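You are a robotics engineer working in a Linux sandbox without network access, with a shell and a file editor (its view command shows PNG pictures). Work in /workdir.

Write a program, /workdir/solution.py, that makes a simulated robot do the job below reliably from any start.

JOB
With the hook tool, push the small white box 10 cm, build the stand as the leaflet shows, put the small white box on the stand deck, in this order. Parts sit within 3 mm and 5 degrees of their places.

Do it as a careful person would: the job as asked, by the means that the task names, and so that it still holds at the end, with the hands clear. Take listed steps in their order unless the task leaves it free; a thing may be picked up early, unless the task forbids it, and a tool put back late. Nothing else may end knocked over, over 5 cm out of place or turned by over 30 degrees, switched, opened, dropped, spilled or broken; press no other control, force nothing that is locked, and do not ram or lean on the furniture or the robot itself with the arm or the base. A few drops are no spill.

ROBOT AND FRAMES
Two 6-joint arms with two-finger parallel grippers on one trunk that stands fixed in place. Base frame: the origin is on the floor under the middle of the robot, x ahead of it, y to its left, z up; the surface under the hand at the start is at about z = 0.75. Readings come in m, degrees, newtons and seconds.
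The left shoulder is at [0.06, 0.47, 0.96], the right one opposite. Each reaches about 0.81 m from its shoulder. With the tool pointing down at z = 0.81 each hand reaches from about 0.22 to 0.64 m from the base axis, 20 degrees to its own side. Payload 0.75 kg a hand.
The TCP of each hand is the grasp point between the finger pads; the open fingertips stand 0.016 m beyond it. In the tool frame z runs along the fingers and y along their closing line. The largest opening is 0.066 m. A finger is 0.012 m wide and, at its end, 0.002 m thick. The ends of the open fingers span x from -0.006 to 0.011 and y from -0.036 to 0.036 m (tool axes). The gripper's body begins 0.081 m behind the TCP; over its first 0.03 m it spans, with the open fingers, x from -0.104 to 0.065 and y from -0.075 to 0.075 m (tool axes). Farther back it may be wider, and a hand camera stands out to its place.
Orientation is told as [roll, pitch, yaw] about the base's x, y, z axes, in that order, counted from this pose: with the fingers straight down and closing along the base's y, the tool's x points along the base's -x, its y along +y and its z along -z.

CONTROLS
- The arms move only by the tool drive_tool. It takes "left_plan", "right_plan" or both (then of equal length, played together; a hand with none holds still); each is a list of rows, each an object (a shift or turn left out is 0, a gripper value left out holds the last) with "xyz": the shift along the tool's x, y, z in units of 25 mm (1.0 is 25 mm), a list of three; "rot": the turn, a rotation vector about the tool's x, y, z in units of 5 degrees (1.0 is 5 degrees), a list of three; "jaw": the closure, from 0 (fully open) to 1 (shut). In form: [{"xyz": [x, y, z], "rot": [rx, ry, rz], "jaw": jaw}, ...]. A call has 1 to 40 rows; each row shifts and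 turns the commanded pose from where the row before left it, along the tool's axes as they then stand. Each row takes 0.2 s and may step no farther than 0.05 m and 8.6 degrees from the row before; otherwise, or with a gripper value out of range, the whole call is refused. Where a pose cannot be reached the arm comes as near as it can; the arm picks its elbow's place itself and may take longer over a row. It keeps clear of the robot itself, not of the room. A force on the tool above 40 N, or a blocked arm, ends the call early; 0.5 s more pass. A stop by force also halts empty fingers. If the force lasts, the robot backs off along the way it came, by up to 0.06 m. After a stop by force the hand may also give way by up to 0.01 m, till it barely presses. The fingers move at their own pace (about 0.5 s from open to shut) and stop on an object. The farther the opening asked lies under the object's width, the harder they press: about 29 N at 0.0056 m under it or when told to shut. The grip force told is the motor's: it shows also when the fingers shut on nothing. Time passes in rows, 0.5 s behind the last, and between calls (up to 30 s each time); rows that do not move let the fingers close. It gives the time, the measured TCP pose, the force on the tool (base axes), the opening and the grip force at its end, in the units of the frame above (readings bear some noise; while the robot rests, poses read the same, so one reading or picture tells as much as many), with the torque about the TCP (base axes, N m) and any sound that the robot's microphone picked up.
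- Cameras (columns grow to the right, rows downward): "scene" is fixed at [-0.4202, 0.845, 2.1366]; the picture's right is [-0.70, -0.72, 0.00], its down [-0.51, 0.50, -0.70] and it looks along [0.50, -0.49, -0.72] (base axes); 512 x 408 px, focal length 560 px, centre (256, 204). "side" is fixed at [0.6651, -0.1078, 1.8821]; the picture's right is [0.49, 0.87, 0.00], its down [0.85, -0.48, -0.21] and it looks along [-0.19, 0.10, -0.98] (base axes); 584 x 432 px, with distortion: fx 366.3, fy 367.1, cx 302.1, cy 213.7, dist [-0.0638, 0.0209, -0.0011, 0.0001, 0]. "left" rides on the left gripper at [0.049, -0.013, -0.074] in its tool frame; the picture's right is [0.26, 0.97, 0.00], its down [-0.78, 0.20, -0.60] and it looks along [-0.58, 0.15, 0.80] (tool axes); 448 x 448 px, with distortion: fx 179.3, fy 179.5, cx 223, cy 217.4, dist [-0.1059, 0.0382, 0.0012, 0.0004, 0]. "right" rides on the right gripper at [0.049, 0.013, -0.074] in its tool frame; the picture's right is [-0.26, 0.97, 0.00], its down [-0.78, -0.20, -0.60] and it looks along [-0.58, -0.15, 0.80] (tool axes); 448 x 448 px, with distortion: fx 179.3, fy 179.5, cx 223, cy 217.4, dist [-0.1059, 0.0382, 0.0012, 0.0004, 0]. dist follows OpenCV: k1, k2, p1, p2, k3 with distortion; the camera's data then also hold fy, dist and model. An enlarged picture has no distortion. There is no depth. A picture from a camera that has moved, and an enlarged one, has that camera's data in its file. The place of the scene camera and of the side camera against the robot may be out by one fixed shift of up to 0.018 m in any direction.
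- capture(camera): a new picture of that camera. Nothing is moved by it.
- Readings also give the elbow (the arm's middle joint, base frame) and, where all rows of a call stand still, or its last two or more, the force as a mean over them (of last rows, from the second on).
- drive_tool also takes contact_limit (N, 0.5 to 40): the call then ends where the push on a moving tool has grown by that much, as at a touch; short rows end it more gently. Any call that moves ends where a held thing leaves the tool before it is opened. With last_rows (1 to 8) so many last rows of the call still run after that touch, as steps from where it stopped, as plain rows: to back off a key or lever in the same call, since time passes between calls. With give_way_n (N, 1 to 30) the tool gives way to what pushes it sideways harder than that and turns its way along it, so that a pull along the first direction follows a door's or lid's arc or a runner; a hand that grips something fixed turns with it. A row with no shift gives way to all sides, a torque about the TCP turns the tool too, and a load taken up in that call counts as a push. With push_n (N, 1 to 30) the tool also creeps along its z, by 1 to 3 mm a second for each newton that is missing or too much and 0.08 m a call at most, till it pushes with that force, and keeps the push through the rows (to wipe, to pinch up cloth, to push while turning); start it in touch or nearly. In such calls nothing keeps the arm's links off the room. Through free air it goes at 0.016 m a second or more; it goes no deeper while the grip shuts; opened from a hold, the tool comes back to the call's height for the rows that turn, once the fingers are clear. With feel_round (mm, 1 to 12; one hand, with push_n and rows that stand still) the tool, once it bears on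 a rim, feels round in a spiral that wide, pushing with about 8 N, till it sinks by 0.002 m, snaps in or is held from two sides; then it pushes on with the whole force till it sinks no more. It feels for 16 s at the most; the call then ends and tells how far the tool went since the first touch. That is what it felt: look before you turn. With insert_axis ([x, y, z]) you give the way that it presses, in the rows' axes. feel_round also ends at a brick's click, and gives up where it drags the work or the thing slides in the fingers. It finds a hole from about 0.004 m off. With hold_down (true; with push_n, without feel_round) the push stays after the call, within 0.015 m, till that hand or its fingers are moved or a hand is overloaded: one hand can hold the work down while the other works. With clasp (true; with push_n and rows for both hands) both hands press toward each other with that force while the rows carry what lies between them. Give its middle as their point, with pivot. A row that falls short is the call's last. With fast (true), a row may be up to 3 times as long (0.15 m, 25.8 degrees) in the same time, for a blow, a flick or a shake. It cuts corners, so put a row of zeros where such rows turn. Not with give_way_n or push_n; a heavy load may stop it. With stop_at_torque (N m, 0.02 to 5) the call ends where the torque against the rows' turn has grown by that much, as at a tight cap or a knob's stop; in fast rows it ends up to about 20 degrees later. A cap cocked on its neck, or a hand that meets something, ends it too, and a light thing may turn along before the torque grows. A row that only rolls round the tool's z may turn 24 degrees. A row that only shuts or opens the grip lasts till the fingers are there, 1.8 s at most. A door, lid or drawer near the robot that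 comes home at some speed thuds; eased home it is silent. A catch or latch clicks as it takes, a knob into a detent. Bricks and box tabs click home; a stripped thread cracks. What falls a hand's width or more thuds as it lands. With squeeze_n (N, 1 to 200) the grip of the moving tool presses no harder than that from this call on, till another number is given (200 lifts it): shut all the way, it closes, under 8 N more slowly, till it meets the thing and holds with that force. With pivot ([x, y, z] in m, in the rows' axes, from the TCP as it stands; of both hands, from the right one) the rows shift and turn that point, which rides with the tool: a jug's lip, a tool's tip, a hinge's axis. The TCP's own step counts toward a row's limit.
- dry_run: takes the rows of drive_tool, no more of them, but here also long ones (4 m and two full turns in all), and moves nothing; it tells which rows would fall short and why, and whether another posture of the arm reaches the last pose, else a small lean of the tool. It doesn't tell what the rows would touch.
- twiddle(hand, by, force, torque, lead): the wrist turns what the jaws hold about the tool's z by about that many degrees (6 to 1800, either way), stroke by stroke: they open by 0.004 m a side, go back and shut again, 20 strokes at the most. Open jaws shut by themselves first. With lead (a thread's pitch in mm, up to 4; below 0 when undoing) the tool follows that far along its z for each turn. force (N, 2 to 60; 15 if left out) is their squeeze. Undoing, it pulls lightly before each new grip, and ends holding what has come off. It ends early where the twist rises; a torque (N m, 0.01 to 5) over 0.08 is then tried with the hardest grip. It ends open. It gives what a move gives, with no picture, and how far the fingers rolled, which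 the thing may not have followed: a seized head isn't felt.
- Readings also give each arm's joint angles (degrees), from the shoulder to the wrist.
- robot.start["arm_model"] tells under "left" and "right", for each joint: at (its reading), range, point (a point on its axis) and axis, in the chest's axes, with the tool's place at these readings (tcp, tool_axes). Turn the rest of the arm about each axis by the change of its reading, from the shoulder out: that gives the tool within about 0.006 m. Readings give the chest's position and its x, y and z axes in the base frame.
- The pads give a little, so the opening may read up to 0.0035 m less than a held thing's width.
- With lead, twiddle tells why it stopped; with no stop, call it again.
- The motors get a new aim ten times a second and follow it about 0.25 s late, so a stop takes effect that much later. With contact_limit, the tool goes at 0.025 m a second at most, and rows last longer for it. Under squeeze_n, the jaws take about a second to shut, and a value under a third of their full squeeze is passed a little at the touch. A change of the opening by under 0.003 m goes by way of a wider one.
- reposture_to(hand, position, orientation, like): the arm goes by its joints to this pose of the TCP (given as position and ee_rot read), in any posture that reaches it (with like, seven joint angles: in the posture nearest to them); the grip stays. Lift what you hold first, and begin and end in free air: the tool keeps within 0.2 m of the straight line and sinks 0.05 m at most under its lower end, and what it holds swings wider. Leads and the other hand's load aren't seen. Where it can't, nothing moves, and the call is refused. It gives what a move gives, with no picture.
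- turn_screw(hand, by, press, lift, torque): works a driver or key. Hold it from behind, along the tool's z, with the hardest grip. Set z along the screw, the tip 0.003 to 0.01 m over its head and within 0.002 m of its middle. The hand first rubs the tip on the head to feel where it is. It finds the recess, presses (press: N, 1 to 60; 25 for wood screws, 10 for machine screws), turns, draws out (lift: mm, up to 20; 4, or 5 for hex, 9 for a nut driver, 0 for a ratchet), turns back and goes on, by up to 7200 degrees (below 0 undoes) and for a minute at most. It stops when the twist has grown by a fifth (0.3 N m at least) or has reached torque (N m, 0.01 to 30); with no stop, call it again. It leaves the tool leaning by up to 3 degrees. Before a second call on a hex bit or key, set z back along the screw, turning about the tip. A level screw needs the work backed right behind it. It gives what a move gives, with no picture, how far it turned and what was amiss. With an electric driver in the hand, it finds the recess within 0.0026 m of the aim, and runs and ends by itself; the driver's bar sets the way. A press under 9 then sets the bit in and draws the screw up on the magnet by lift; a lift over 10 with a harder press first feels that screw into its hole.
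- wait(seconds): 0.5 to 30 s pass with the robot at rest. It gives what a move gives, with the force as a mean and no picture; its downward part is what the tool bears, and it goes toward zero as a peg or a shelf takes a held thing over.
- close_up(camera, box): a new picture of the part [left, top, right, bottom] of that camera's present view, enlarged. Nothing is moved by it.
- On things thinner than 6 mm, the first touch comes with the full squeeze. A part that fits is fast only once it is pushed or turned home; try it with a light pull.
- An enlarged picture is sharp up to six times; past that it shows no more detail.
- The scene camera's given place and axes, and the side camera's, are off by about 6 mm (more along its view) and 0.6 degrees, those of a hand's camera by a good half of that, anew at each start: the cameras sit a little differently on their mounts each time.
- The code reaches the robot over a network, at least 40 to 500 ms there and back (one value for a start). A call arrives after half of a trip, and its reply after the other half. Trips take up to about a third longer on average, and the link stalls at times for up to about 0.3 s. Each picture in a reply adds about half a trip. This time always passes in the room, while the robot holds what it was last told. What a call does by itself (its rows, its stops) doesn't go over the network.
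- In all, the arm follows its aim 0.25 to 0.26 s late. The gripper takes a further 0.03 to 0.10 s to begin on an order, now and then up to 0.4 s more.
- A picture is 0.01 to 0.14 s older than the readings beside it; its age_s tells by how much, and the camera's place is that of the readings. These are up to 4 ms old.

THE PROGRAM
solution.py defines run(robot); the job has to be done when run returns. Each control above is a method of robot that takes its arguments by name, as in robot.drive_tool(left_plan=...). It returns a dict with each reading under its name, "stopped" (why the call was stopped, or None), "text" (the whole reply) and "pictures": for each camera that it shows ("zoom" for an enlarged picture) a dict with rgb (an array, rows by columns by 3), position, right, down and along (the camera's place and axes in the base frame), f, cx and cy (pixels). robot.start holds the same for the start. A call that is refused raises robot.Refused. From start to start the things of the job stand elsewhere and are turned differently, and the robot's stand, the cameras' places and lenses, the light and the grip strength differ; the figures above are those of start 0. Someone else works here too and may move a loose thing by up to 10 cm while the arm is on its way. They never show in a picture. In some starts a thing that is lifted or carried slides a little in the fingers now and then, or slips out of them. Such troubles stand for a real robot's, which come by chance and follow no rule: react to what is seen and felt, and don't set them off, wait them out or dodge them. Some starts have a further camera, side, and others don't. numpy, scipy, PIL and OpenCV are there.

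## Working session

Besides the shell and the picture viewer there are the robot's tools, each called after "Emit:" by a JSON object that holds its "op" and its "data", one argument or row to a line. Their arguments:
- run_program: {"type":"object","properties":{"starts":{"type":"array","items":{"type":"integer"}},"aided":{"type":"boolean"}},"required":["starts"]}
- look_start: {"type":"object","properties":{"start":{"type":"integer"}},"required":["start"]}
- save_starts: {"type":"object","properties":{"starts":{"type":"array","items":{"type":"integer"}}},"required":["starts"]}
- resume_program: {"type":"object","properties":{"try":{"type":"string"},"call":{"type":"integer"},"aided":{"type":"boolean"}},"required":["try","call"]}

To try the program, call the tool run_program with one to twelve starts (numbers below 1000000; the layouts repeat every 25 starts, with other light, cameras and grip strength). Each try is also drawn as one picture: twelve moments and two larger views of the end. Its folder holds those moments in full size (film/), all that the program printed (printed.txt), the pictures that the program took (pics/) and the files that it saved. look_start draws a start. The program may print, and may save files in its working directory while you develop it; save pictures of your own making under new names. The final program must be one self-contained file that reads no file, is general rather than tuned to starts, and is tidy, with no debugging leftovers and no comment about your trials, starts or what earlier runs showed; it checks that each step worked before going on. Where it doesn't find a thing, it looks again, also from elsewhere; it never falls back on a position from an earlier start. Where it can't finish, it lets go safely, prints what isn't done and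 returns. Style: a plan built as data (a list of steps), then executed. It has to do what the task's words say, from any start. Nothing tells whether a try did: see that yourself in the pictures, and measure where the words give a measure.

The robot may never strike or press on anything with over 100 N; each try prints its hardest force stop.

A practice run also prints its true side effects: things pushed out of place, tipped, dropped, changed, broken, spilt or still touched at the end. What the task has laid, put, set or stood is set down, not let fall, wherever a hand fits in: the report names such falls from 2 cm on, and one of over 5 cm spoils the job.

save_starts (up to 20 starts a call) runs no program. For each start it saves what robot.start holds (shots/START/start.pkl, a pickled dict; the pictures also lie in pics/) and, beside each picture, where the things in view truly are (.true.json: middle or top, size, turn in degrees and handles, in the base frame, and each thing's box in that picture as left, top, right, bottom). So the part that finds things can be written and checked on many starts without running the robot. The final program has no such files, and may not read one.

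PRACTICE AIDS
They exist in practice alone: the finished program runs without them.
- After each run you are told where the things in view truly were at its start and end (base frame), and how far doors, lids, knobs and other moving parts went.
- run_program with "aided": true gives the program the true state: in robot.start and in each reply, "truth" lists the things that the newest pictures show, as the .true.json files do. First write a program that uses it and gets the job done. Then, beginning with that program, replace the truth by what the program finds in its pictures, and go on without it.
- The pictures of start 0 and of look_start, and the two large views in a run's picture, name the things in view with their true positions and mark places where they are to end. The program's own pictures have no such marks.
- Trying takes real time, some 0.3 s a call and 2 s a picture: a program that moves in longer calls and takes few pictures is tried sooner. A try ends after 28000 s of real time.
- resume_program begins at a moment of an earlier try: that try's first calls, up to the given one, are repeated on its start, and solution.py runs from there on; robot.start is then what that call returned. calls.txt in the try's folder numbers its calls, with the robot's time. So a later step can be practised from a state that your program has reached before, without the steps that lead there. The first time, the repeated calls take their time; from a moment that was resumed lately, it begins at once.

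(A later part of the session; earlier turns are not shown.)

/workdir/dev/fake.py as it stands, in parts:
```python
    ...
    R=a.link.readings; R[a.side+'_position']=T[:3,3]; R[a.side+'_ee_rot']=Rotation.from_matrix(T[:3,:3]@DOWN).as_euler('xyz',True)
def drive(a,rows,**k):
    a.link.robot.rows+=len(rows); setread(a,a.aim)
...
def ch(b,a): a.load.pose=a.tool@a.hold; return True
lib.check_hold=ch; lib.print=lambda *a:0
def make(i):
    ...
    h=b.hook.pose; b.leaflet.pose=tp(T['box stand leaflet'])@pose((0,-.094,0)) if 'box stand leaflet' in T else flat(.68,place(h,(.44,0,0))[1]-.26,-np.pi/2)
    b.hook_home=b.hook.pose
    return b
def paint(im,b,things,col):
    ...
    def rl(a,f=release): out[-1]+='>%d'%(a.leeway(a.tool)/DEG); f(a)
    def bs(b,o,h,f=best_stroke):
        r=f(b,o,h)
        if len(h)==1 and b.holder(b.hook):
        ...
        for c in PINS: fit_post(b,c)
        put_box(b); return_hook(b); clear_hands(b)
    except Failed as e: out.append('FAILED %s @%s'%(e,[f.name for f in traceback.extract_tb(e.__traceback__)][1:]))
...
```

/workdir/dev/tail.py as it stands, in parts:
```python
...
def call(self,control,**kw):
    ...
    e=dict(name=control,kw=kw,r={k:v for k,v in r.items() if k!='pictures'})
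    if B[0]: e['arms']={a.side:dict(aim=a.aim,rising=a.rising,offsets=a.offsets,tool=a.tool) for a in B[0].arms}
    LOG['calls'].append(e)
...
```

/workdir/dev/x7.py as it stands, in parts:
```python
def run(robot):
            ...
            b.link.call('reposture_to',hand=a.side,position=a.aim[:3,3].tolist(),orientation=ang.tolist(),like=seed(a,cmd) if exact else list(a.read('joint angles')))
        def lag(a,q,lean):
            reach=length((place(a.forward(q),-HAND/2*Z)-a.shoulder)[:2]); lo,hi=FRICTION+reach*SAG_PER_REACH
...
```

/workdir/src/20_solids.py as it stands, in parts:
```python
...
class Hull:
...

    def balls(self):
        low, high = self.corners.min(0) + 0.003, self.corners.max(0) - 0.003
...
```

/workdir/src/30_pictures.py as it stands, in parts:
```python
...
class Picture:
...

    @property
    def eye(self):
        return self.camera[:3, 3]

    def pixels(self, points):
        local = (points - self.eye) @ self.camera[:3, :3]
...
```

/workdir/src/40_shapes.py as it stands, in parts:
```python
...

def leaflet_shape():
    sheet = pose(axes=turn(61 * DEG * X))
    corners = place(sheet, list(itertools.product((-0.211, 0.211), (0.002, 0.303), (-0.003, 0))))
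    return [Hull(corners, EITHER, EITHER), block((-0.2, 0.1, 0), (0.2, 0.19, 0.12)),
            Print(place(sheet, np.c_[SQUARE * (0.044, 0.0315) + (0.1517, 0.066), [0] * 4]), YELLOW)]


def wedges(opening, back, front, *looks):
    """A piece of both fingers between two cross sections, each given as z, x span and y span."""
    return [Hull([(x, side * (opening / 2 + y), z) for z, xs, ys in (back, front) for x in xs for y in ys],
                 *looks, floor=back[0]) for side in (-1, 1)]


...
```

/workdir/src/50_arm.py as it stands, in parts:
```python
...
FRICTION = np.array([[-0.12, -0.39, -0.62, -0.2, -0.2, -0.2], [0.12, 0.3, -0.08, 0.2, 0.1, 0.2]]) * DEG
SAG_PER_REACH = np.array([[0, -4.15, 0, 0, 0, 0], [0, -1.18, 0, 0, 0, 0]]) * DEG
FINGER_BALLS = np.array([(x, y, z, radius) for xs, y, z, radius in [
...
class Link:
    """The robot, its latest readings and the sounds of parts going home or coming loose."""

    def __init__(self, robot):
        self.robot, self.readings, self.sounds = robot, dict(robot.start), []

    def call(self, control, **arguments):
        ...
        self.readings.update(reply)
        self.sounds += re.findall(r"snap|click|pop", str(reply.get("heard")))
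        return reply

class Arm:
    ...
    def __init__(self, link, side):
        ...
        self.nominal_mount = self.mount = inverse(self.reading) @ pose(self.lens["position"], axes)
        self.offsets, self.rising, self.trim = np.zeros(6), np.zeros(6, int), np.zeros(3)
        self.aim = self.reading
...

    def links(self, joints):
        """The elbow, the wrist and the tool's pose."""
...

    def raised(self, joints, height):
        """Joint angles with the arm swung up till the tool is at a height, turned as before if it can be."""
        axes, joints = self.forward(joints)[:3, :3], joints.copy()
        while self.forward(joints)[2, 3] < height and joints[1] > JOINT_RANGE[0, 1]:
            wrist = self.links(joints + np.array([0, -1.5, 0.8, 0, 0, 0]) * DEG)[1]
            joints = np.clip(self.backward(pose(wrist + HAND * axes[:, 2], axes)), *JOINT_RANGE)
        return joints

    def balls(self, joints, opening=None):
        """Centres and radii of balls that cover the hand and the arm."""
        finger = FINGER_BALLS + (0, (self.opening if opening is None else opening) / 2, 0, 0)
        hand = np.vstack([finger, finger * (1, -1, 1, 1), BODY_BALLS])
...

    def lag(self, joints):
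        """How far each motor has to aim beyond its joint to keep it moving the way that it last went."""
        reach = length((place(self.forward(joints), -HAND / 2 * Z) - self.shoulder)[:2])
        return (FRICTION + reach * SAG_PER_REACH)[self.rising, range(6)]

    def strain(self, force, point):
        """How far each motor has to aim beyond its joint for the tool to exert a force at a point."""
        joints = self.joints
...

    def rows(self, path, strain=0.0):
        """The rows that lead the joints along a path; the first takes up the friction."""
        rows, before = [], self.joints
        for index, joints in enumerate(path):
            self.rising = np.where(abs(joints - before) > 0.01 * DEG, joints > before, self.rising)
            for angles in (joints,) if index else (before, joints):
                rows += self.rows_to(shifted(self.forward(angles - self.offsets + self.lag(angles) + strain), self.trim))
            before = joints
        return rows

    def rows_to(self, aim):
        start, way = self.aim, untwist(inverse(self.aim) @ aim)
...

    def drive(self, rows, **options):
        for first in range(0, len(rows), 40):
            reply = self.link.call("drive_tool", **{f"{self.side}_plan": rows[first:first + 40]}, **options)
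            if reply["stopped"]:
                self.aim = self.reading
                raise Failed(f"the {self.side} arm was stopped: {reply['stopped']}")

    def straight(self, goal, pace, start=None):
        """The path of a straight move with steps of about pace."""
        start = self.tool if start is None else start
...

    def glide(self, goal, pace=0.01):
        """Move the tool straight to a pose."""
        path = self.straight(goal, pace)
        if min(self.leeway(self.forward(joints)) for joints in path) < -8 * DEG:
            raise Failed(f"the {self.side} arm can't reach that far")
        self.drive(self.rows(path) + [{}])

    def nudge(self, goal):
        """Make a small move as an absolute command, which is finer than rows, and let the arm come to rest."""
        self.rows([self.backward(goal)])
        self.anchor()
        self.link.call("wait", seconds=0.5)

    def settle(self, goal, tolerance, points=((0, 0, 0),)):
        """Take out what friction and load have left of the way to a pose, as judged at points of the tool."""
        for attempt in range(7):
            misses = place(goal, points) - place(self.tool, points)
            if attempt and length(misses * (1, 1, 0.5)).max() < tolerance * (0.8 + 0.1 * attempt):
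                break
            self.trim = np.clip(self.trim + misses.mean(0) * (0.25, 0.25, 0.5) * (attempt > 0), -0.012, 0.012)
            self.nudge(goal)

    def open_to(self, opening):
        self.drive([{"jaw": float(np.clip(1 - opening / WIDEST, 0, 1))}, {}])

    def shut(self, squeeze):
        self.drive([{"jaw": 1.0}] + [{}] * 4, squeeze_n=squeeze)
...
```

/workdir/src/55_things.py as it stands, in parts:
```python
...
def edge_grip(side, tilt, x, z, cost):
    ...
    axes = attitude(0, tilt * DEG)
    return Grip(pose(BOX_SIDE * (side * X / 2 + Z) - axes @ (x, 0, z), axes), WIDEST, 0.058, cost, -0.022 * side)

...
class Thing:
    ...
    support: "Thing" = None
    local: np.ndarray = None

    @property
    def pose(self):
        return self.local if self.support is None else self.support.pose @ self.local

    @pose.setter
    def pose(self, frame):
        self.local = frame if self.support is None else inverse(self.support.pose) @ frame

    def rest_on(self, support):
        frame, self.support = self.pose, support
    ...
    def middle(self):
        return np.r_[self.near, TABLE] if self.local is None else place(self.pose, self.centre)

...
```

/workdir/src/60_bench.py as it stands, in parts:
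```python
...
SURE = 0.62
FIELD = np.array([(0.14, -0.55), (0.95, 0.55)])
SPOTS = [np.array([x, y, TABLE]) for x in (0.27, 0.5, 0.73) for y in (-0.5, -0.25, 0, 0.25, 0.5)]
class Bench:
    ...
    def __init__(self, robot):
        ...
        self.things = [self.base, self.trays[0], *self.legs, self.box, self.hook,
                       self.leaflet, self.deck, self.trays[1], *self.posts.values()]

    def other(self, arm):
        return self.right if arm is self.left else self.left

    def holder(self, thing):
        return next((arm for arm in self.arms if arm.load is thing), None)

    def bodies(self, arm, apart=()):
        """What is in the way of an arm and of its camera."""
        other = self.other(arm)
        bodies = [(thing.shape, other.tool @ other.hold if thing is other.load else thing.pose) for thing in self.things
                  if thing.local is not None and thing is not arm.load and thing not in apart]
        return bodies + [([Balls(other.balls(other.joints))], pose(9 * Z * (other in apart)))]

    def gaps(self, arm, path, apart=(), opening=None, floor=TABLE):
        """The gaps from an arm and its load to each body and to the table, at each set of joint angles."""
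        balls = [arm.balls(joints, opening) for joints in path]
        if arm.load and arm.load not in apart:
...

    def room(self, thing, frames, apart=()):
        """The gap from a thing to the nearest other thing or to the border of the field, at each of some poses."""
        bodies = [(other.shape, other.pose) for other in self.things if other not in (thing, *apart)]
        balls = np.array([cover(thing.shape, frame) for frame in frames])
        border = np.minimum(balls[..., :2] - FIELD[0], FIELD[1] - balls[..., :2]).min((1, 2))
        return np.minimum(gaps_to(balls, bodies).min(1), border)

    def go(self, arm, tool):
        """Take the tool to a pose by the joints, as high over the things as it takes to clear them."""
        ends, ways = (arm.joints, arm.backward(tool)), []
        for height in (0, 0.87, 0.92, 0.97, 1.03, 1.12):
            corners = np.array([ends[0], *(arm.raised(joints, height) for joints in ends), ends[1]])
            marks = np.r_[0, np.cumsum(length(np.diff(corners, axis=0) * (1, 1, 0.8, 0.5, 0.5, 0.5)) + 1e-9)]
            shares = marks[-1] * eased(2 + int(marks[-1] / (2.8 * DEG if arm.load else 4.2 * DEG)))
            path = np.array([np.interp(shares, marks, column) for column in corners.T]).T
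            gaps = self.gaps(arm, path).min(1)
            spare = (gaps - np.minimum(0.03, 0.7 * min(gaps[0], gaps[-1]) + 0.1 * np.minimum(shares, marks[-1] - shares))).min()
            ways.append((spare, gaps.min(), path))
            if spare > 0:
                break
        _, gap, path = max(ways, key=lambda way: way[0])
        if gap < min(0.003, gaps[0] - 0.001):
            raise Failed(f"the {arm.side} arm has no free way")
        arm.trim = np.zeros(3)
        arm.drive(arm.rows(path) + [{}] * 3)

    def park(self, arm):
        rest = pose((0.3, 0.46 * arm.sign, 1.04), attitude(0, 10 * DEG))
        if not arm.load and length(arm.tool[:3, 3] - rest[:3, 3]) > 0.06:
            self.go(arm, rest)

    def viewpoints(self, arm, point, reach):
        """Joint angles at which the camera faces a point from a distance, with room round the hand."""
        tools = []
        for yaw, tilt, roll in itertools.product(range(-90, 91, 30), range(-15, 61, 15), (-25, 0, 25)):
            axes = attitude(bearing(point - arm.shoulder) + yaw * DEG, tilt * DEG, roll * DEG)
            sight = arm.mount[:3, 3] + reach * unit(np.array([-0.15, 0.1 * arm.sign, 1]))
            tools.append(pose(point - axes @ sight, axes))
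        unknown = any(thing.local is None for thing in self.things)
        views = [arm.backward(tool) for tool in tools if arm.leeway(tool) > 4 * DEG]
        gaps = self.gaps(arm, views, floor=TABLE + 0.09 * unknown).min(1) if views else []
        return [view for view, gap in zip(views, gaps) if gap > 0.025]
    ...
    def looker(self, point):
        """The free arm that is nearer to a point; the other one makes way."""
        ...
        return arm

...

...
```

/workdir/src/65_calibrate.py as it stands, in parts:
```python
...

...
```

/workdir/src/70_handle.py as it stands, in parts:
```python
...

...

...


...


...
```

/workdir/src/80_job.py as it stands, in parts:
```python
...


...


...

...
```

View /tmp/a.png

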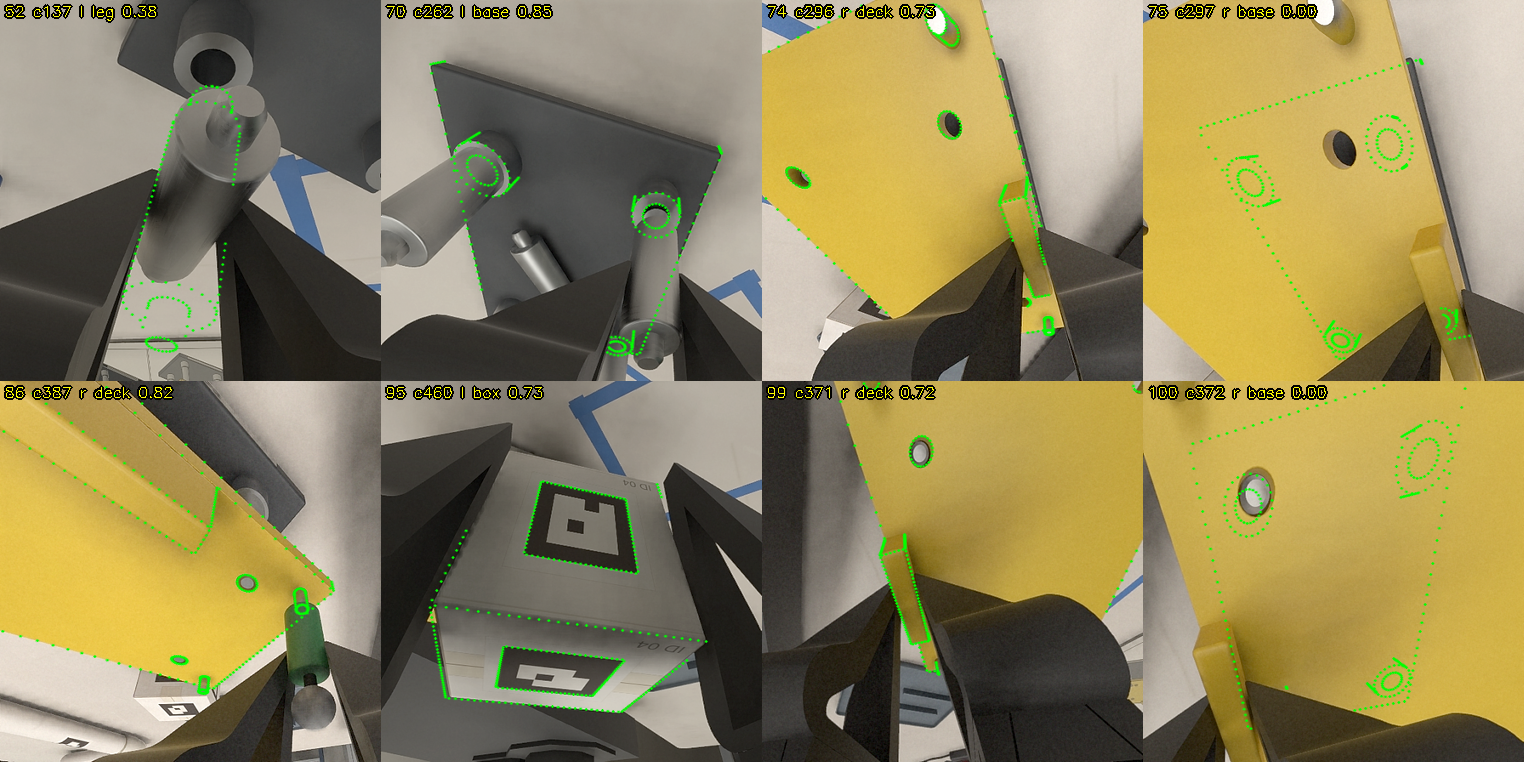

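```bash
cd /workdir
python - <<'EOF'
import re
def sub(f,a,b):
    s=open(f).read(); assert s.count(a)==1,(f,a,s.count(a)); open(f,'w').write(s.replace(a,b))
def between(f,a,b,new):
    s=open(f).read(); i=s.index(a); j=s.index(b,i) if b else len(s); open(f,'w').write(s[:i]+new+s[j:])
open('dev/ed.py','w').write('''def sub(f,a,b):
    f='/workdir/src/'+f+'.py'; s=open(f).read(); assert s.count(a)==1,(f,a,s.count(a)); open(f,'w').write(s.replace(a,b))
def span(f,a,b,new):
    f='/workdir/src/'+f+'.py'; s=open(f).read(); i=s.index(a); j=s.index(b,i) if b else len(s); open(f,'w').write(s[:i]+new+s[j:])
''')
import sys; sys.path.insert(0,'dev')
from ed import *
span('40_shapes','def leaflet_shape','def wedges','''def leaflet_shape():
    """The sheet with its three boldest drawings, and the block that it leans on."""
    sheet = turn(60 * DEG * X).T / 1000
    drawings = [([(-198.4, 190), (-163.8, 216.4), (-106.9, 191.7), (-138.8, 165.3)], DARK),
                ([(2.2, 210.8), (34.8, 234.8), (95, 210.8), (63.4, 185.7)], YELLOW),
                (SQUARE * (46, 33.2) + (149.2, 63.6), YELLOW)]
    corners = np.array(list(itertools.product((-210, 210), (0, 301), (-3, 0))))
    return ([Hull(corners @ sheet, LIGHT, LIGHT, floor=0.01), block((-0.2, 0.1, 0), (0.2, 0.19, 0.12))]
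            + [Print(np.array(polygon) @ sheet[:2], contrast) for polygon, contrast in drawings])


''')
sub('50_arm','SAG_PER_REACH =','SLACK = 0.08 * DEG\nSAG_PER_REACH =')
sub('50_arm','self.offsets, self.rising, self.trim = np.zeros(6), np.zeros(6, int), np.zeros(3)','self.offsets, self.lean, self.trim = np.zeros(6), np.zeros(6), np.zeros(3)')
sub('50_arm','''    def links(self''','''    @property
    def holds(self):
        return self.load is not None and abs(self.opening - self.grip.width) < 0.006

    def links(self''')
span('50_arm','    def raised','    def balls','''    def raised(self, joints, height):
        """Joint angles with the tool lifted to a height, and drawn in where the arm is too short for that."""
        _, wrist, tool = self.links(joints)
        lift = (height - tool[2, 3]) * Z
        if lift[2] <= 0:
            return joints
        wrist = wrist + lift - self.shoulder
        excess = max(0, length(wrist[:2]) - np.sqrt(0.596 ** 2 - wrist[2] ** 2))
        return np.clip(self.backward(shifted(tool, lift - excess * heading(bearing(wrist)))), *JOINT_RANGE)

''')
span('50_arm','    def lag(','    def strain','''    def lag(self, joints):
        """How far each motor has to aim beyond its joint, against sag and friction, for the way that it leans."""
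        reach = length((place(self.forward(joints), -HAND / 2 * Z) - self.shoulder)[:2])
        falling, rising = FRICTION + reach * SAG_PER_REACH
        return (rising + falling + self.lean * (rising - falling)) / 2

''')
span('50_arm','    def rows(','    def rows_to','''    def rows(self, path, strain=0.0):
        """The rows that lead the joints along a path; the first takes up the friction."""
        rows, before = [], self.joints
        self.lean = (path[min(2, len(path) - 1)] - before) / SLACK
        for joints in [before, *path]:
            self.lean = np.clip(self.lean + (joints - before) / SLACK * (len(path) > 1), -1, 1)
            rows += self.rows_to(shifted(self.forward(joints - self.offsets + self.lag(joints) + strain), self.trim))
            before = joints
        return rows

''')
span('50_arm','    def drive(','    def straight','''    def drive(self, rows, **options):
        for first in range(0, len(rows), 40):
            reply = self.link.call("drive_tool", **{f"{self.side}_plan": rows[first:first + 40]}, **options)
            if reply["stopped"] or "out of reach" in reply["text"]:
                self.aim = self.reading
                self.anchor()
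                raise Failed(f"the {self.side} arm was stopped: {reply['stopped'] or 'out of reach'}")

''')
span('50_arm','    def straight','    def nudge','''    def glide(self, goal, pace=0.01):
        """Move the tool straight to a pose, with steps of about pace."""
        start = self.tool
        way = untwist(inverse(start) @ goal)
        count = 2 + int(max(length(way[:3]), 0.2 * length(way[3:])) / pace)
        path = [between(start, goal, share) for share in eased(count)]
        if min(map(self.leeway, path)) < -8 * DEG:
            raise Failed(f"the {self.side} arm can't reach that far")
        self.drive(self.rows([self.backward(tool) for tool in path]) + [{}])

    def rise(self, height, pace=0.01):
        self.glide(self.forward(self.raised(self.joints, self.tool[2, 3] + height)), pace)

''')
span('50_arm','    def settle','    def open_to','''    def settle(self, goal, tolerance, points=((0, 0, 0),)):
        """Take out what friction and load have left of the way to a pose, as judged at points of the tool."""
        for attempt in range(5):
            self.nudge(goal)
            misses = place(goal, points) - place(self.tool, points)
            worst, miss = length(misses * (1, 1, 0.5)).max(), misses.mean(0)
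            if worst < tolerance + 0.0001 * attempt:
                return
            self.trim = np.clip(self.trim + 0.8 * miss - 0.6 * miss.clip(-0.0008, 0.0008), -0.01, 0.01)
        if worst > tolerance + 0.002:
            raise Failed(f"the {self.side} hand doesn't get to its place")

''')
sub('55_things','WIDEST, 0.058, cost','WIDEST, 0.059, cost')
sub('55_things','''    local: np.ndarray = None

    @property
    def pose(self):
        return self.local if self.support is None else self.support.pose @ self.local
''','''    local: np.ndarray = None
    home: np.ndarray = None

    @property
    def known(self):
        return self.local is not None and (self.support is None or self.support.known)

    @property
    def pose(self):
        return self.local if self.support is None else self.support.pose @ self.local
''')
sub('55_things','''    def rest_on(self''','''    def stands_on(self, other):
        return self.support is not None and (self.support is other or self.support.stands_on(other))

    def rest_on(self''')
sub('55_things','np.r_[self.near, TABLE] if self.local is None else place(self.pose, self.centre)','place(self.pose, self.centre) if self.known else np.r_[self.near, TABLE]')

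sub('60_bench','FIELD = np.array([(0.14, -0.55), (0.95, 0.55)])','FIELD = np.array([0.95, 0.55])\nPEDESTALS = [upright((0.06, y), TABLE, 1.0, 0.09) for y in (-0.47, 0.47)]')
sub('60_bench','''*self.posts.values()]

''','''*self.posts.values()]
        self.push_origin = None

    @property
    def floor(self):
        """The height over which the hands travel; it lies higher while some thing could be anywhere."""
        return TABLE if all(thing.known for thing in self.things) else TABLE + 0.09

    @property
    def front(self):
        """How near to the robot the table is known to reach."""
        return min(cover(thing.shape, thing.home)[:, 0].min() for thing in self.things)

''')
span('60_bench','    def bodies','    def gaps','''    def bodies(self, arm, apart=()):
        """What is in the way of an arm and of its camera."""
        other = self.other(arm)
        if other.load:
            other.load.pose = other.tool @ other.hold
        bodies = [(thing.shape, thing.pose) for thing in self.things
                  if thing.known and thing not in (arm.load, *apart) and not thing.stands_on(arm.load)]
        return bodies + [(PEDESTALS, pose())] + [([Balls(other.balls(other.joints))], pose())] * (other not in apart)

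''')
span('60_bench','    def room','    def viewpoints','''    def room(self, thing, frames, apart=()):
        """The gap from a thing to the nearest other thing or to the border of the field, at each of some poses."""
        bodies = [(other.shape, other.pose) for other in self.things
                  if other.known and other not in (thing, *apart) and not other.stands_on(thing)]
        balls = np.array([cover(thing.shape, frame) for frame in frames])
        return np.min([gaps_to(balls, bodies).min(1), (FIELD - abs(balls[..., :2])).min((1, 2)),
                       balls[..., 0].mean(1) - self.front], 0)

    def go(self, arm, tool):
        """Take the tool to a pose by the joints, as high over the things as it takes to clear them."""
        ends, routes = (arm.joints, arm.backward(tool)), []
        for height in (0, 0.87, 0.92, 0.97, 1.03, 1.12):
            corners = np.array([ends[0], *(arm.raised(joints, height) for joints in ends), ends[1]])
            marks = np.r_[0, np.cumsum(length(np.diff(corners, axis=0) * (1, 1, 0.8, 0.5, 0.5, 0.5)) + 1e-9)]
            gone = marks[-1] * eased(2 + int(marks[-1] / (2.8 * DEG if arm.load else 4.2 * DEG)))
            path = np.array([np.interp(gone, marks, column) for column in corners.T]).T
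            gaps = self.gaps(arm, path, floor=self.floor).min(1)
            wanted = np.minimum(0.03, min(gaps[0], gaps[-1], 0.02) - 0.003 + 0.1 * np.minimum(gone, marks[-1] - gone))
            routes.append(((gaps - wanted).min(), gaps.min(), path))
            if routes[-1][0] > 0:
                break
        _, gap, path = max(routes, key=lambda route: route[0])
        if gap < min(0.003, gaps[0] - 0.001):
            raise Failed(f"the {arm.side} arm has no free way")
        arm.trim = np.zeros(3)
        arm.drive(arm.rows(path))
        arm.anchor()

    def park(self, arm):
        """Take a hand out of the way, without tilting its load."""
        axes = turn(-arm.joints[0] * Z) @ arm.tool[:3, :3] if arm.load else attitude(0, 10 * DEG)
        rest = pose(np.array([0.36 if arm.load else 0.27, 0.46 * arm.sign, 1.04]) + HAND * axes[:, 2] * (1, 1, 0), axes)
        if length(arm.tool[:3, 3] - rest[:3, 3]) > 0.06:
            self.go(arm, rest)

''')
sub('60_bench','''        unknown = any(thing.local is None for thing in self.things)
''','')
sub('60_bench','floor=TABLE + 0.09 * unknown','floor=self.floor')
sub('60_bench','''the other one makes way."""''','''the other one makes way, unless it has a load."""''')
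sub('60_bench','''        self.park(self.other(arm))
''','''        if not self.other(arm).load:
            self.park(self.other(arm))
''')
span('60_bench','    def look(self',None,'''    def confirm(self, thing):
        """Go and see, from two sides if need be, whether a thing is still about where it was."""
        used = []
        return thing.known and any(self.view(thing, thing.pose, used) for _ in range(2))

    def look(self, thing):
        """Bring a thing's pose up to date: look where it was, then round there, then all over the table."""
        if self.confirm(thing):
            return
        last, used = np.r_[thing.middle[:2], TABLE], []
        thing.lose()
        for arm in self.arms:
            if arm.load:
                self.park(arm)
        for spot in ([last] + sorted(SPOTS, key=lambda spot: length(spot - last))[:9]) * 2:
            if any(self.view(thing, guess, used[-1:]) for guess in self.seek(thing, spot, used)):
                return
        raise Failed(f"the {thing.name} is nowhere to be seen")
''')
sub('55_things','''    @property
    def centre''','''    def lose(self):
        self.near, self.support, self.local = self.middle[:2], None, None

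    @property
    def centre''')
span('65_calibrate','def calibrate',None,'''def calibrate(bench):
    """Show the base to both cameras from many postures, and learn how far the readings are out."""
    base, sightings = bench.base, []
    base.lose()
    for arm in bench.arms:
        arm.offsets, arm.mount = np.zeros(6), arm.nominal_mount
    spots = [base.middle] + [np.array([x, y, TABLE]) for x in (0.45, 0.3, 0.6) for y in (0.04, -0.2, 0.28)]
    for arm in (bench.right, bench.left):
        bench.park(bench.other(arm))
        visited, count = [], 0
        while count < 7:
            if len(visited) > 18:
                raise Failed(f"the {arm.side} camera doesn't find the base")
            middle = base.middle if base.known else spots[len(visited) % len(spots)]
            views = bench.viewpoints(arm, middle, 0.25 if count else 0.34)
            if count:
                view = max(views, key=lambda view: length((view - visited) * (3, 2, 2, 1, 1.5, 0.8)).min())
            else:
                view = min(views, key=lambda view: arm.forward(view)[2, 2] + 0.03 * length(view - arm.joints)
                           + sum(length(view - other) < 0.5 for other in visited))
            bench.go(arm, arm.forward(view))
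            visited.append(view)
            seen = sight_base(bench, arm, middle)
            if seen:
                picture, base.pose = seen
                sightings.append((arm, arm.joints - arm.offsets, inverse(picture.camera) @ base.pose))
                count += 1
                if adjust(bench, sightings) > 3:
                    raise Failed("the views of the base don't agree")
''')
sub('65_calibrate','(0.2 if base.pose is None else 0.11)','(0.11 if base.known else 0.2)')
sub('65_calibrate','Fit(None) if base.pose is None else refit(BASE, base.pose, LOOSE, picture, base.pose)','refit(BASE, base.pose, LOOSE, picture, base.pose) if base.known else Fit(None)')
sub('65_calibrate','if base.pose is not None and found','if base.known and found')

span('70_handle','def check_hold',None,'''def see_hold(bench, arm):
    """See how the load sits in the fingers, where it may have slid or swivelled; tells whether that is clear."""
    thing, pad, guess, bodies = arm.load, arm.tool @ pose(PAD), arm.tool @ arm.hold, bench.bodies(arm)
    if not arm.holds:
        raise Failed(f"the {thing.name} has left the fingers")
    picture = arm.picture(surround(thing.shape, guess, 0.014))
    found = refit(thing.shape, guess, IN_HAND, picture, pad, bodies)
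    for slip in SLIPS:
        if found.quality < 0.76:
            other = refit(thing.shape, pad @ slip @ inverse(pad) @ guess, IN_HAND, picture, pad, bodies, 1)
            if other.quality > found.quality + 0.06 and other.shown > 0.5 * found.shown:
                found = other
    if found.quality > 0.52:
        arm.hold = inverse(arm.tool) @ found.pose
    thing.pose = arm.tool @ arm.hold
    return found.quality > 0.52


def check_hold(bench, arm):
    if not see_hold(bench, arm):
        raise Failed(f"it isn't clear how the {arm.load.name} is held")


def take(bench, arm, thing, grip, tool):
    """Shut a hand on a thing, after a last look at it from close by."""
    hold = inverse(tool) @ thing.pose
    bench.park(bench.other(arm))
    arm.open_to(WIDEST)
    bench.go(arm, approach(tool, grip)[0])
    if not bench.sight(arm, thing):
        raise Failed(f"the {thing.name} isn't seen where it was")
    _, beside, tool = approach(thing.pose @ inverse(hold), grip)
    arm.open_to(grip.opening)
    arm.glide(beside @ pose(-0.004 * Z), 0.006)
    arm.settle(beside, 0.001)
    if grip.entry:
        arm.nudge(tool)
    arm.load, arm.grip, arm.hold = thing, grip, shifted(hold, place(inverse(arm.tool), tool[:3, 3]) * (1, 0, 1))
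    thing.rest_on(None)
    arm.shut(thing.squeeze)
    if not arm.holds:
        raise Failed(f"the fingers have missed the {thing.name}")


def lift(bench, arm):
    """Draw the load straight up out of its place."""
    arm.rise(0.03, 0.004)
    check_hold(bench, arm)


def release(arm):
    """Open the fingers and take them away from the load."""
    thing, grip = arm.load, arm.grip
    thing.pose = arm.tool @ arm.hold
    if not arm.holds:
        thing.lose()
    arm.load = None
    above, beside, _ = approach(arm.tool, grip)
    arm.open_to(grip.opening)
    if grip.entry:
        arm.glide(beside, 0.004)
    arm.glide(above, 0.006)
    arm.open_to(WIDEST)


def fetch(bench, thing, goals):
    """Take up a thing so that it can be brought to one of some poses, if need be after setting it down elsewhere."""
    for _ in range(3):
        if bench.holder(thing):
            break
        bench.look(thing)
        stop, picks, puts = None, ways(bench, thing, [thing.pose]), ways(bench, thing, goals)
        if not picks or not puts:
            raise Failed(f"no hand can reach the {thing.name}" + (" at its place" if picks else ""))
        if not picks.keys() & puts.keys():
            stop, puts = stopover(bench, thing, picks, puts)
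        arm, grip = max(picks.keys() & puts.keys(), key=lambda key: picks[key][0] + puts[key][0])
        take(bench, arm, thing, grip, picks[arm, grip][1])
        lift(bench, arm)
        if stop is not None:
            lay(bench, arm, best_goal(bench, arm, [stop]))
    if not bench.holder(thing):
        raise Failed(f"the {thing.name} doesn't come to lie as it should")
    return bench.holder(thing)


def stopover(bench, thing, picks, puts):
    """A free place at which a thing can pass from one of some grips to one of some others, and the ways there."""
    for stop in itertools.islice(places(bench, thing, thing.pose), 0, 4000, 7):
        there = ways(bench, thing, [stop])
        if there.keys() & picks.keys() and any(there[key][0] > -1.3 for key in there.keys() & puts.keys()):
            return stop, there
    raise Failed(f"no grip takes the {thing.name} to its place")


def carry_merits(bench, arm, frames):
    """How well an arm can bring its load to each of some poses, and let go there."""
    paths = [approach(frame @ inverse(arm.hold), arm.grip) for frame in frames]
    return merits(bench, arm, paths, [arm.load], arm.grip.opening)


def best_goal(bench, arm, goals):
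    """The one of some poses, or of their turns that look alike, to which an arm brings its load best."""
    frames = [goal @ turning for goal in goals for turning in arm.load.spins]
    merit = carry_merits(bench, arm, frames)
    if merit.max() == -np.inf:
        raise Failed(f"the {arm.load.name} can't be brought to its place as it is held")
    return frames[merit.argmax()]


def lay(bench, arm, goal):
    """Set the load down at a pose."""
    bench.park(bench.other(arm))
    bench.go(arm, shifted(goal, 0.025 * Z) @ inverse(arm.hold))
    see_hold(bench, arm)
    tool = goal @ inverse(arm.hold)
    arm.glide(shifted(tool, 0.008 * Z), 0.004)
    with contextlib.suppress(Failed):
        arm.settle(shifted(tool, 0.005 * Z), 0.001)
    arm.glide(shifted(tool, -0.002 * Z), 0.002)
    release(arm)


def set_aside(bench, arm):
    """Set the load down where it came from, or else at a free place near by."""
    thing = arm.load
    spots = [places(bench, thing, flat(*arm.tool[:2, 3]) @ stance) for stance, _ in thing.stances]
    home = [thing.home] * (thing.fold == ROUND)
    for frame in itertools.chain(home, *itertools.islice(zip(*spots), 0, 2000, 7)):
        if carry_merits(bench, arm, [frame @ turning for turning in thing.spins]).max() > -np.inf:
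            return lay(bench, arm, best_goal(bench, arm, [frame]))
    raise Failed(f"there is no room for the {thing.name}")


def watch(bench, arm, thing):
    """See whether a thing is still about where it was; where the load hides it, the other hand goes to look."""
    seen = bench.sight(arm, thing) or bench.confirm(thing)
    bench.park(bench.other(arm))
    return seen


def bring(bench, arm, target, plan):
    """Carry the load over a target, and see that this hasn't been moved meanwhile.

    plan gives the poses that the load is to take there; they are returned in the target's frame.
    """
    for wary in (True, True, False):
        known, frames = target.pose, plan()
        tool = frames[0] @ inverse(arm.hold)
        bench.park(bench.other(arm))
        bench.go(arm, arm.forward(arm.raised(arm.backward(tool), tool[2, 3] + 0.08)))
        check_hold(bench, arm)
        if not wary or watch(bench, arm, target) and length((target.pose - known)[:3, 3]) < 0.008:
            return [inverse(known) @ frame for frame in frames]
        bench.park(arm)
        bench.look(target)


def sits(thing, home, play):
    """Whether a thing was last seen at a home on its support: 3 mm up or down and a play sideways at most."""
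    misses = cover(thing.shape, thing.local) - cover(thing.shape, home)
    return abs(misses[:, 2]).max() < 0.003 and length(misses[:, :2]).max() < play


def check_seat(bench, arm, thing, support, home):
    """See that a thing that was just let go sits at a home on a support."""
    thing.rest_on(support)
    bench.sight(arm, support)
    if not (bench.sight(arm, thing) and sits(thing, home, 0.005) or bench.confirm(thing) and sits(thing, home, 0.007)):
        thing.rest_on(None)
        raise Failed(f"the {thing.name} doesn't sit at its place")


def seat(bench, thing, support, homes, depth, forces=()):
    """Put a part on at one of its homes on a support, where it sinks by a depth; press it with forces till it clicks."""
    arm = fetch(bench, thing, [support.pose @ home for home in homes])
    home, = bring(bench, arm, support, lambda: [best_goal(bench, arm, [support.pose @ home for home in homes])])

    def tool(height, offset=0.0):
        return shifted(support.pose @ home, height * Z + offset) @ inverse(arm.hold)

    bench.link.clicked = False
    arm.glide(tool(depth + 0.025))
    for index, offset in enumerate(PECKS):
        arm.glide(tool(depth + 0.008), 0.005)
        arm.nudge(tool(depth + 0.006))
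        if index % 3 == 2:
            watch(bench, arm, support)
        else:
            bench.sight(arm, support)
        check_hold(bench, arm)
        feet = place(arm.hold, np.c_[SOCKETS, [0] * 4] * (thing.fold != ROUND))
        arm.settle(tool(depth + 0.002, offset), 0.0006, feet)
        arm.glide(tool(depth - 0.006, offset), 0.002)
        if (arm.tool - tool(depth - 0.003))[2, 3] < 0 or bench.link.clicked:
            break
    else:
        raise Failed(f"the {thing.name} doesn't go on")
    foot = (support.pose @ home)[:3, 3]
    arm.glide(tool(0, offset), 0.002)
    for force in forces:
        if not bench.link.clicked and (arm.tool - tool(-0.004))[2, 3] > 0:
            arm.press(tool(0, offset), force, foot)
    if forces and not bench.link.clicked:
        raise Failed(f"the {thing.name} doesn't click")
    arm.press(arm.tool, 2, foot)
    release(arm)
    if forces and not bench.link.clicked:
        raise Failed(f"the {thing.name} has come loose again")
    check_seat(bench, arm, thing, support, home)
''')
sub('70_handle','PECKS = ','''SLIPS = ([pose(0.012 * way) for way in (Z, -Z, X, -X, Z - X / 2, 2 * Z - X)]
         + [pose(axes=turn(sign * angle * DEG * Y)) for angle in range(15, 91, 15) for sign in (1, -1)])
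PECKS = ''')
sub('50_arm','''    """The robot, its latest readings and the sounds of parts going home or coming loose."""''','''    """The robot, its latest readings and whether a part was last heard to click home rather than come loose."""''')
sub('50_arm','self.robot, self.readings, self.sounds = robot, dict(robot.start), []','self.robot, self.readings, self.clicked = robot, dict(robot.start), False')
sub('50_arm','''        self.sounds += re.findall(r"snap|click|pop", str(reply.get("heard")))
''','''        for sound in re.findall(r"snap|click|pop", str(reply.get("heard"))):
            self.clicked = sound != "pop"
''')

span('80_job','PUSH =','CONTACTS','PUSH = 0.105\n')
span('80_job','def survey','def strokes','''def survey(bench):
    """Find the things whose place isn't known."""
    for thing in bench.things:
        if not thing.known:
            bench.look(thing)
        if thing.home is None:
            thing.home = thing.pose


''')
span('80_job','def strokes','    for skew','''def strokes(bench):
    """Ways to push the box the rest of its way: a merit and the hook's poses above, before, midway and after."""
    box, hook, found = bench.box, bench.hook, []
    middle = box.pose[:3, 3]
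    gone = pushed(bench)
''')
sub('80_job','def strokes','''def pushed(bench):
    return np.zeros(3) if bench.push_origin is None else bench.box.middle - bench.push_origin


def strokes''')
sub('80_job','''        merit = grips - 0.5 * corner + 20 * min(gap, 0.02) - 10 * left
''','''        undone = max(0, PUSH - 0.005 - length((track[-1] - box.home)[:3, 3]))
        merit = grips - 0.5 * corner + 20 * min(gap, 0.02) - 10 * left - 10 * undone
''')
sub('80_job','def best_stroke(bench, origin, holds)','def best_stroke(bench, holds)')
sub('80_job','strokes(bench, origin)','strokes(bench)')
span('80_job','def push_box','def farness','''def take_hook(bench):
    hook = bench.hook
    bench.look(hook)
    picks = ways(bench, hook, [hook.pose])
    holds = {(arm, grip): (arm, inverse(grip.tool), merit) for (arm, grip), (merit, _) in picks.items()}
    (arm, grip), _ = best_stroke(bench, holds)
    take(bench, arm, hook, grip, picks[arm, grip][1])
    lift(bench, arm)
    return arm


def push_box(bench):
    box = bench.box
    for _ in range(5):
        bench.look(box)
        if length(pushed(bench)) > PUSH - 0.003:
            return
        arm = bench.holder(bench.hook) or take_hook(bench)
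        stroke = bring(bench, arm, box, lambda: best_stroke(bench, {arm: (arm, arm.hold, 0)})[1][1:])
        before, _, after = (box.pose @ frame @ inverse(arm.hold) for frame in stroke)
        if bench.push_origin is None:
            bench.push_origin = box.middle
        arm.glide(shifted(before, 0.01 * Z))
        arm.settle(before, 0.002)
        arm.glide(after, 0.004)
        arm.settle(after, 0.002)
        arm.glide(between(after, before, 0.015 / length((after - before)[:3, 3])))
        arm.rise(0.07)
    raise Failed("the box doesn't go far enough")


def lay_hook(bench):
    """Lay the hook down as near to its home as it leaves the box free to be gripped."""
    hook, box = bench.hook, bench.box

    def ease(frame):
        with supposed(hook, frame):
            return max((merit for merit, _ in ways(bench, box, [box.pose]).values()), default=-np.inf)

    enough = ease(AWAY) - 0.15
    if not bench.holder(hook) and ease(hook.pose) >= enough:
        return
    arm = fetch(bench, hook, [hook.pose])
    for frame in places(bench, hook, hook.home):
        if carry_merits(bench, arm, [frame]) > -np.inf and ease(frame) >= enough:
            lay(bench, arm, frame)
            return bench.look(hook)
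    raise Failed("there is no room for the hook")


def return_hook(bench):
    hook = bench.hook
    for _ in range(3):
        if not bench.holder(hook) and length(cover(HOOK, hook.pose) - cover(HOOK, hook.home)).max() < 0.035:
            return
        lay(bench, fetch(bench, hook, [hook.home]), hook.home)
        bench.look(hook)
    raise Failed("the hook isn't back at its place")


''')
span('80_job','@contextlib','def best_stroke','''@contextlib.contextmanager
def supposed(thing, frame):
    """Plan as if a thing were at another pose."""
    known, thing.pose = thing.pose, frame
    try:
        yield
    finally:
        thing.pose = known


''')
sub('80_job','with absent(bench, hook):','with supposed(hook, AWAY):')
sub('80_job','PUSH = 0.105\n','PUSH = 0.105\nAWAY = pose(9 * Z)\n')
span('80_job','def draw_base','        options = []\n        for arm','''def draw_base(bench):
    """Draw the base by its leading socket to a free place that both hands reach."""
    base, nearest = bench.base, bench.front + 0.05
    limit = max(0.55, farness(bench, nearest * X) + 0.015)
    for _ in range(4):
        if farness(bench, base.middle) < limit + 0.02:
            return
        bench.look(base)
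        middle, options = base.pose[:3, 3], []
        for x, y in itertools.product(nearest + np.arange(0, 0.13, 0.015), np.arange(-0.075, 0.08, 0.015)):
            shift = np.array([x, y, TABLE]) - middle
            track = [shifted(base.pose, share * shift) @ spin(share * yaw * DEG)
                     for share in np.linspace(0.2, 1, 5) for yaw in (-35, 0, 35)]
            if farness(bench, middle + shift) < limit:
                options.append((12 * min(bench.room(base, track).min(), 0.03) - 0.1 * length(shift)
                                - 4 * max(farness(bench, middle + shift), 0.53), shift))
        shift = max(options, key=lambda option: option[0])[1]
''')
span('80_job','''        release(arm)
    raise Failed("the base''',None,'''        release(arm)
        bench.look(base)
    raise Failed("the base doesn't come within reach")


def fit_leg(bench, index):
    """Press a leg into the free socket that is farthest away."""
    base = bench.base
    if not bench.holder(bench.legs[index]):
        draw_base(bench)
    taken = [leg.local[:2, 3] for leg in bench.legs if leg.support]
    homes = [pose((*at, SOCKET_TOP - SPIGOT)) for at in SOCKETS if all(length(other - at) > 0.02 for other in taken)]
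    home = max(homes, key=lambda home: length((base.pose @ home)[:3, 3] - bench.left.shoulder))
    seat(bench, bench.legs[index], base, [home], SPIGOT, (4, 8, 12, 18))


def fit_deck(bench):
    seat(bench, bench.deck, bench.base, DECK_HOMES, LEG_TOP - SHOULDER)


def fit_post(bench, colour):
    home = pose((*PINS[colour], DECK_TOP))
    seat(bench, bench.posts[colour], bench.deck, [home], PIN_TOP - DECK_TOP, (2, 4, 6, 8, 11))


def check_deck(bench):
    """Put the deck on again if the work on it has raised it off the legs."""
    deck, used = bench.deck, []
    for _ in range(3 * (deck.support is bench.base)):
        if bench.view(deck, deck.pose, used) and sits(deck, DECK_HOMES[0], np.inf):
            return
    fit_deck(bench)


def put_box(bench):
    box, deck, middle = bench.box, bench.deck, pose((0, -0.004, DECK_TOP))
    arm = fetch(bench, box, [deck.pose @ middle])
    home, = bring(bench, arm, deck, lambda: [best_goal(bench, arm, [deck.pose @ middle])])
    lay(bench, arm, deck.pose @ home)
    check_seat(bench, arm, box, deck, home)


def clear_hands(bench):
    for arm in bench.arms:
        bench.park(arm)
''')
sub('80_job','AWAY = pose(9 * Z)\n','AWAY = pose(9 * Z)\nDECK_HOMES = [flat(0, 0, yaw, SOCKET_TOP - SPIGOT + SHOULDER) for yaw in (0, np.pi)]\n')
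sub('90_run','''    ("put the box on''','''    ("see that the deck still sits", check_deck),
    ("put the box on''')
span('90_run','def recover',None,'''def recover(bench, afresh):
    """After a failure, bring the hands clear of the things; to start afresh, they also set down their loads."""
    for arm in bench.arms:
        arm.trim = np.zeros(3)
        if arm.load and (not arm.holds or arm.load is bench.base):
            release(arm)
        elif arm.load:
            arm.rise(0.03, 0.004)
            if afresh:
                set_aside(bench, arm)
        elif bench.gaps(arm, [arm.joints], floor=bench.floor).min() < 0.015:
            arm.glide(arm.tool @ pose(-0.04 * Z), 0.006)
            arm.open_to(WIDEST)


def attempt(bench, words, action, *arguments):
    """Do a step, trying again where it fails; tells whether it is done."""
    for failures in range(6):
        try:
            if failures and bench.base.home is not None:
                survey(bench)
            action(bench, *arguments)
            return True
        except (Failed, ValueError) as trouble:
            print(f"Trying to {words}: {trouble}.")
        with contextlib.suppress(Failed, ValueError):
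            recover(bench, afresh=failures % 2)
    return False


def run(robot):
    bench = Bench(robot)
    for index, step in enumerate(PLAN):
        if not attempt(bench, *step):
            attempt(bench, *PLAN[-1])
            print("Not done:", "; ".join(words for words, *_ in PLAN[index:-1]))
            return
    print("Done.")
''')
EOF
python - <<'EOF'
s=open('/workdir/dev/fake.py').read()
s=s.replace("lib.check_hold=ch;","lib.see_hold=ch; lib.sits=lambda *a:True; Arm.press=lambda a,*k:setattr(a.link,'clicked',True);")
s=s.replace("    b.hook_home=b.hook.pose\n","    for t in b.things: t.home=t.pose\n")
s=s.replace("def bs(b,o,h,f=best_stroke):\n        r=f(b,o,h)","def bs(b,h,f=best_stroke):\n        r=f(b,h); o=b.box.pose[:3,3]")
s=s.replace("        put_box(b);","        check_deck(b); put_box(b);")
open('/workdir/dev/fake.py','w').write(s)
s=open('/workdir/dev/tail.py').read().replace('rising=a.rising','rising=a.lean'); open('/workdir/dev/tail.py','w').write(s)
EOF
time bash dev/fakeall.sh 2>&1 | cut -c1-260
```

```text
0 13s rows 1800 hook:l11/14>14 base:l96/18>25 leg:l0/26>21 leg:l1/23>21 leg:l1/24>30 leg:l1/25>30 deck:r7/21>26 red :r0/30>27 gree:r1/21>34 blue:r0/26>29 box:l0/6>33
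1 15s rows 1893 hook:l11/16>16 base:r144/24>27 leg:l0/25>24 leg:l1/25>27 leg:l1/25>29 leg:l1/26>26 deck:r7/30>39 red :r0/27>20 gree:r1/16>32 blue:r0/32>35 box:l0/21>39
2 11s rows 1506 hook:l30/24>21 base:r18/27>25 leg:l0/29>24 leg:l0/30>19 leg:l1/25>30 leg:l1/25>29 deck:r7/32>34 red :r0/26>25 gree:r4/19 FAILED the right arm has no free way @['fit_post', 'seat', 'bring', 'go']
3 1s rows 83 FAILED there is no free way to push the box @['push_box', 'take_hook', 'bs', 'best_stroke']
4 1s rows 77 FAILED there is no free way to push the box @['push_box', 'take_hook', 'bs', 'best_stroke']
5 13s rows 1927 hook:l18/19>17 base:l45/23>28 leg:l0/31>24 leg:l1/26>26 leg:l1/26>32 leg:l1/25>25 deck:r7/24>38 red :r0/25>26 gree:r0/24>25 blue:r0/24>28 box:l0/9>34 hook:l17/10>11
6 10s rows 1988 hook:l29/18>5 base:l111/29>19 leg:l0/27>22 leg:l1/20>22 leg:l1/24>30 leg:l1/24>28 deck:r7/30>28 red :r0/28>25 gree:r0/25>27 blue:r0/29>22 box:l0/10>29 hook:l12/5>17
7 10s rows 1438 hook:l37/19>21 base:l3/20>23 leg:l0/30>22 leg:l0/32>25 leg:l1/25>30 leg:l1/25>28 deck:r7/28>28 red :r0/29>28 gree:r4/26 FAILED the right arm has no free way @['fit_post', 'seat', 'bring', 'go']
8 9s rows 1737 hook:l23/21>25 base:r135/24>22 leg:l0/28>23 leg:l1/25>26 leg:l1/25>31 leg:l1/24>26 deck:r7/31>28 red :r0/24>26 gree:r0/29>28 blue:r0/25>26 FAILED no hand can reach the box @['put_box', 'fetch']
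9 10s rows 1708 hook:l17/7>14 base:l123/25>22 leg:l0/32>23 leg:l1/20>25 leg:l1/24>32 leg:l1/25>28 deck:r22/30>35 red :r0/26>22 gree:r1/25>33 blue:r0/26>34 FAILED no hand can reach the box @['put_box', 'fetch']
10 12s rows 1956 hook:l30/14>15 base:r204/21>25 leg:l0/30>19 leg:l1/24>24 leg:l1/25>31 leg:l1/24>26 deck:r7/33>38 red :r0/26>24 gree:r1/25>38 blue:r0/27>28 box:l0/1>32 hook:l17/16>9
11 3s rows 252 hook:l30/13 FAILED the right arm has no free way @['push_box', 'look', 'confirm', '<genexpr>', 'view', 'face', 'go']
12 12s rows 1786 hook:l11/16>23 base:r207/24>27 leg:l0/31>24 leg:l0/31>26 leg:l1/25>28 leg:l1/26>27 deck:r22/32>37 red :r0/27>24 gree:r0/26>24 blue:r4/35>26 FAILED no hand can reach the box @['put_box', 'fetch']
13 12s rows 1934 hook:l30/14>25 base:l99/24>21 leg:l0/27>24 leg:l1/26>28 leg:l0/27>24 leg:l1/25>27 deck:r22/23>36 red :r0/29>20 gree:r1/25>34 blue:r0/19>32 box:l0/6>35 hook:l11/26>13
14 12s rows 1995 hook:l37/12>15 base:r60/23>27 leg:l0/29>24 leg:l0/31>25 leg:l1/25>32 leg:l1/26>31 deck:r22/27>28 red :r0/31>30 gree:l0/20>29 blue:r1/15>37 box:l0/5>34
15 10s rows 1435 hook:l37/12>19 base:l42/25>28 leg:l0/30>26 leg:l1/25>32 leg:l1/25>32 leg:l1/25>24 deck:r22/28>36 red :r0/28>25 gree:r4/5 FAILED the right arm has no free way @['fit_post', 'seat', 'bring', 'go']
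16 15s rows 1986 hook:l30/23>21 base:l45/28>26 leg:l0/24>20 leg:l1/25>27 leg:l1/26>30 leg:l1/25>26 deck:r22/26>37 red :r0/25>23 gree:r0/27>27 blue:r0/13>31 box:l0/22>34 hook:l10/12>14
17 12s rows 1704 hook:l30/22>24 base:l84/26>16 leg:l0/27>22 leg:l0/26>24 leg:l1/24>32 leg:l1/26>28 deck:r7/16>30 red :r0/28>25 gree:r0/26>25 blue:r0/28>22 FAILED no hand can reach the box @['put_box', 'fetch']
18 15s rows 1951 hook:l31/18>28 base:l186/27>23 leg:l0/29>23 leg:l0/30>25 leg:l1/24>28 leg:l1/24>27 deck:r7/26>36 red :r1/24>35 gree:r1/20>33 blue:r0/24>26 box:l2/15>28 hook:l10/28>17
19 14s rows 1973 hook:l30/16>4 base:r102/17>21 leg:l0/29>25 leg:l0/25>26 leg:l1/26>30 leg:l1/25>26 deck:r7/23>33 red :r0/27>24 gree:r3/28>29 blue:r0/25>25 box:l0/10>23 hook:l18/8>20
20 10s rows 1990 hook:l36/5>9 base:l99/19>22 leg:l0/28>24 leg:l1/22>27 leg:l0/29>25 leg:l1/25>27 deck:r22/24>36 red :r0/29>20 gree:r1/25>34 blue:r0/18>31 box:l0/15>34 hook:l36/9>5
21 13s rows 1986 hook:l31/13>11 base:l84/24>19 leg:l0/27>24 leg:l0/25>24 leg:l1/25>30 leg:l1/25>26 deck:r24/8>31 red :r0/25>27 gree:r1/25>39 blue:r1/25>31 box:l0/23>30 hook:l31/11>13
22 11s rows 1679 hook:l30/25>27 base:l45/21>25 leg:l0/30>23 leg:l1/25>28 leg:l1/25>29 leg:l1/25>26 deck:r22/10>37 red :r0/24>25 gree:r0/28>25 blue:r0/31>31 FAILED no hand can reach the box @['put_box', 'fetch']
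23 11s rows 1848 hook:l18/18>11 base:l180/25>27 leg:l0/28>23 leg:l1/25>26 leg:l1/26>31 leg:l1/25>26 deck:r22/30>38 red :r0/25>25 gree:r0/26>27 blue:r0/29>30 box:l0/7>33 hook:l18/11>18
24 12s rows 1819 hook:l4/11>25 base:r54/27>23 leg:l0/32>24 leg:l1/20>28 leg:l0/26>26 leg:l1/26>27 deck:r22/29>25 red :r0/26>29 gree:r0/33>24 blue:r1/23>32 FAILED no hand can reach the box @['put_box', 'fetch']
real	2m24.093s
user	4m26.936s
sys	0m0.441s
```

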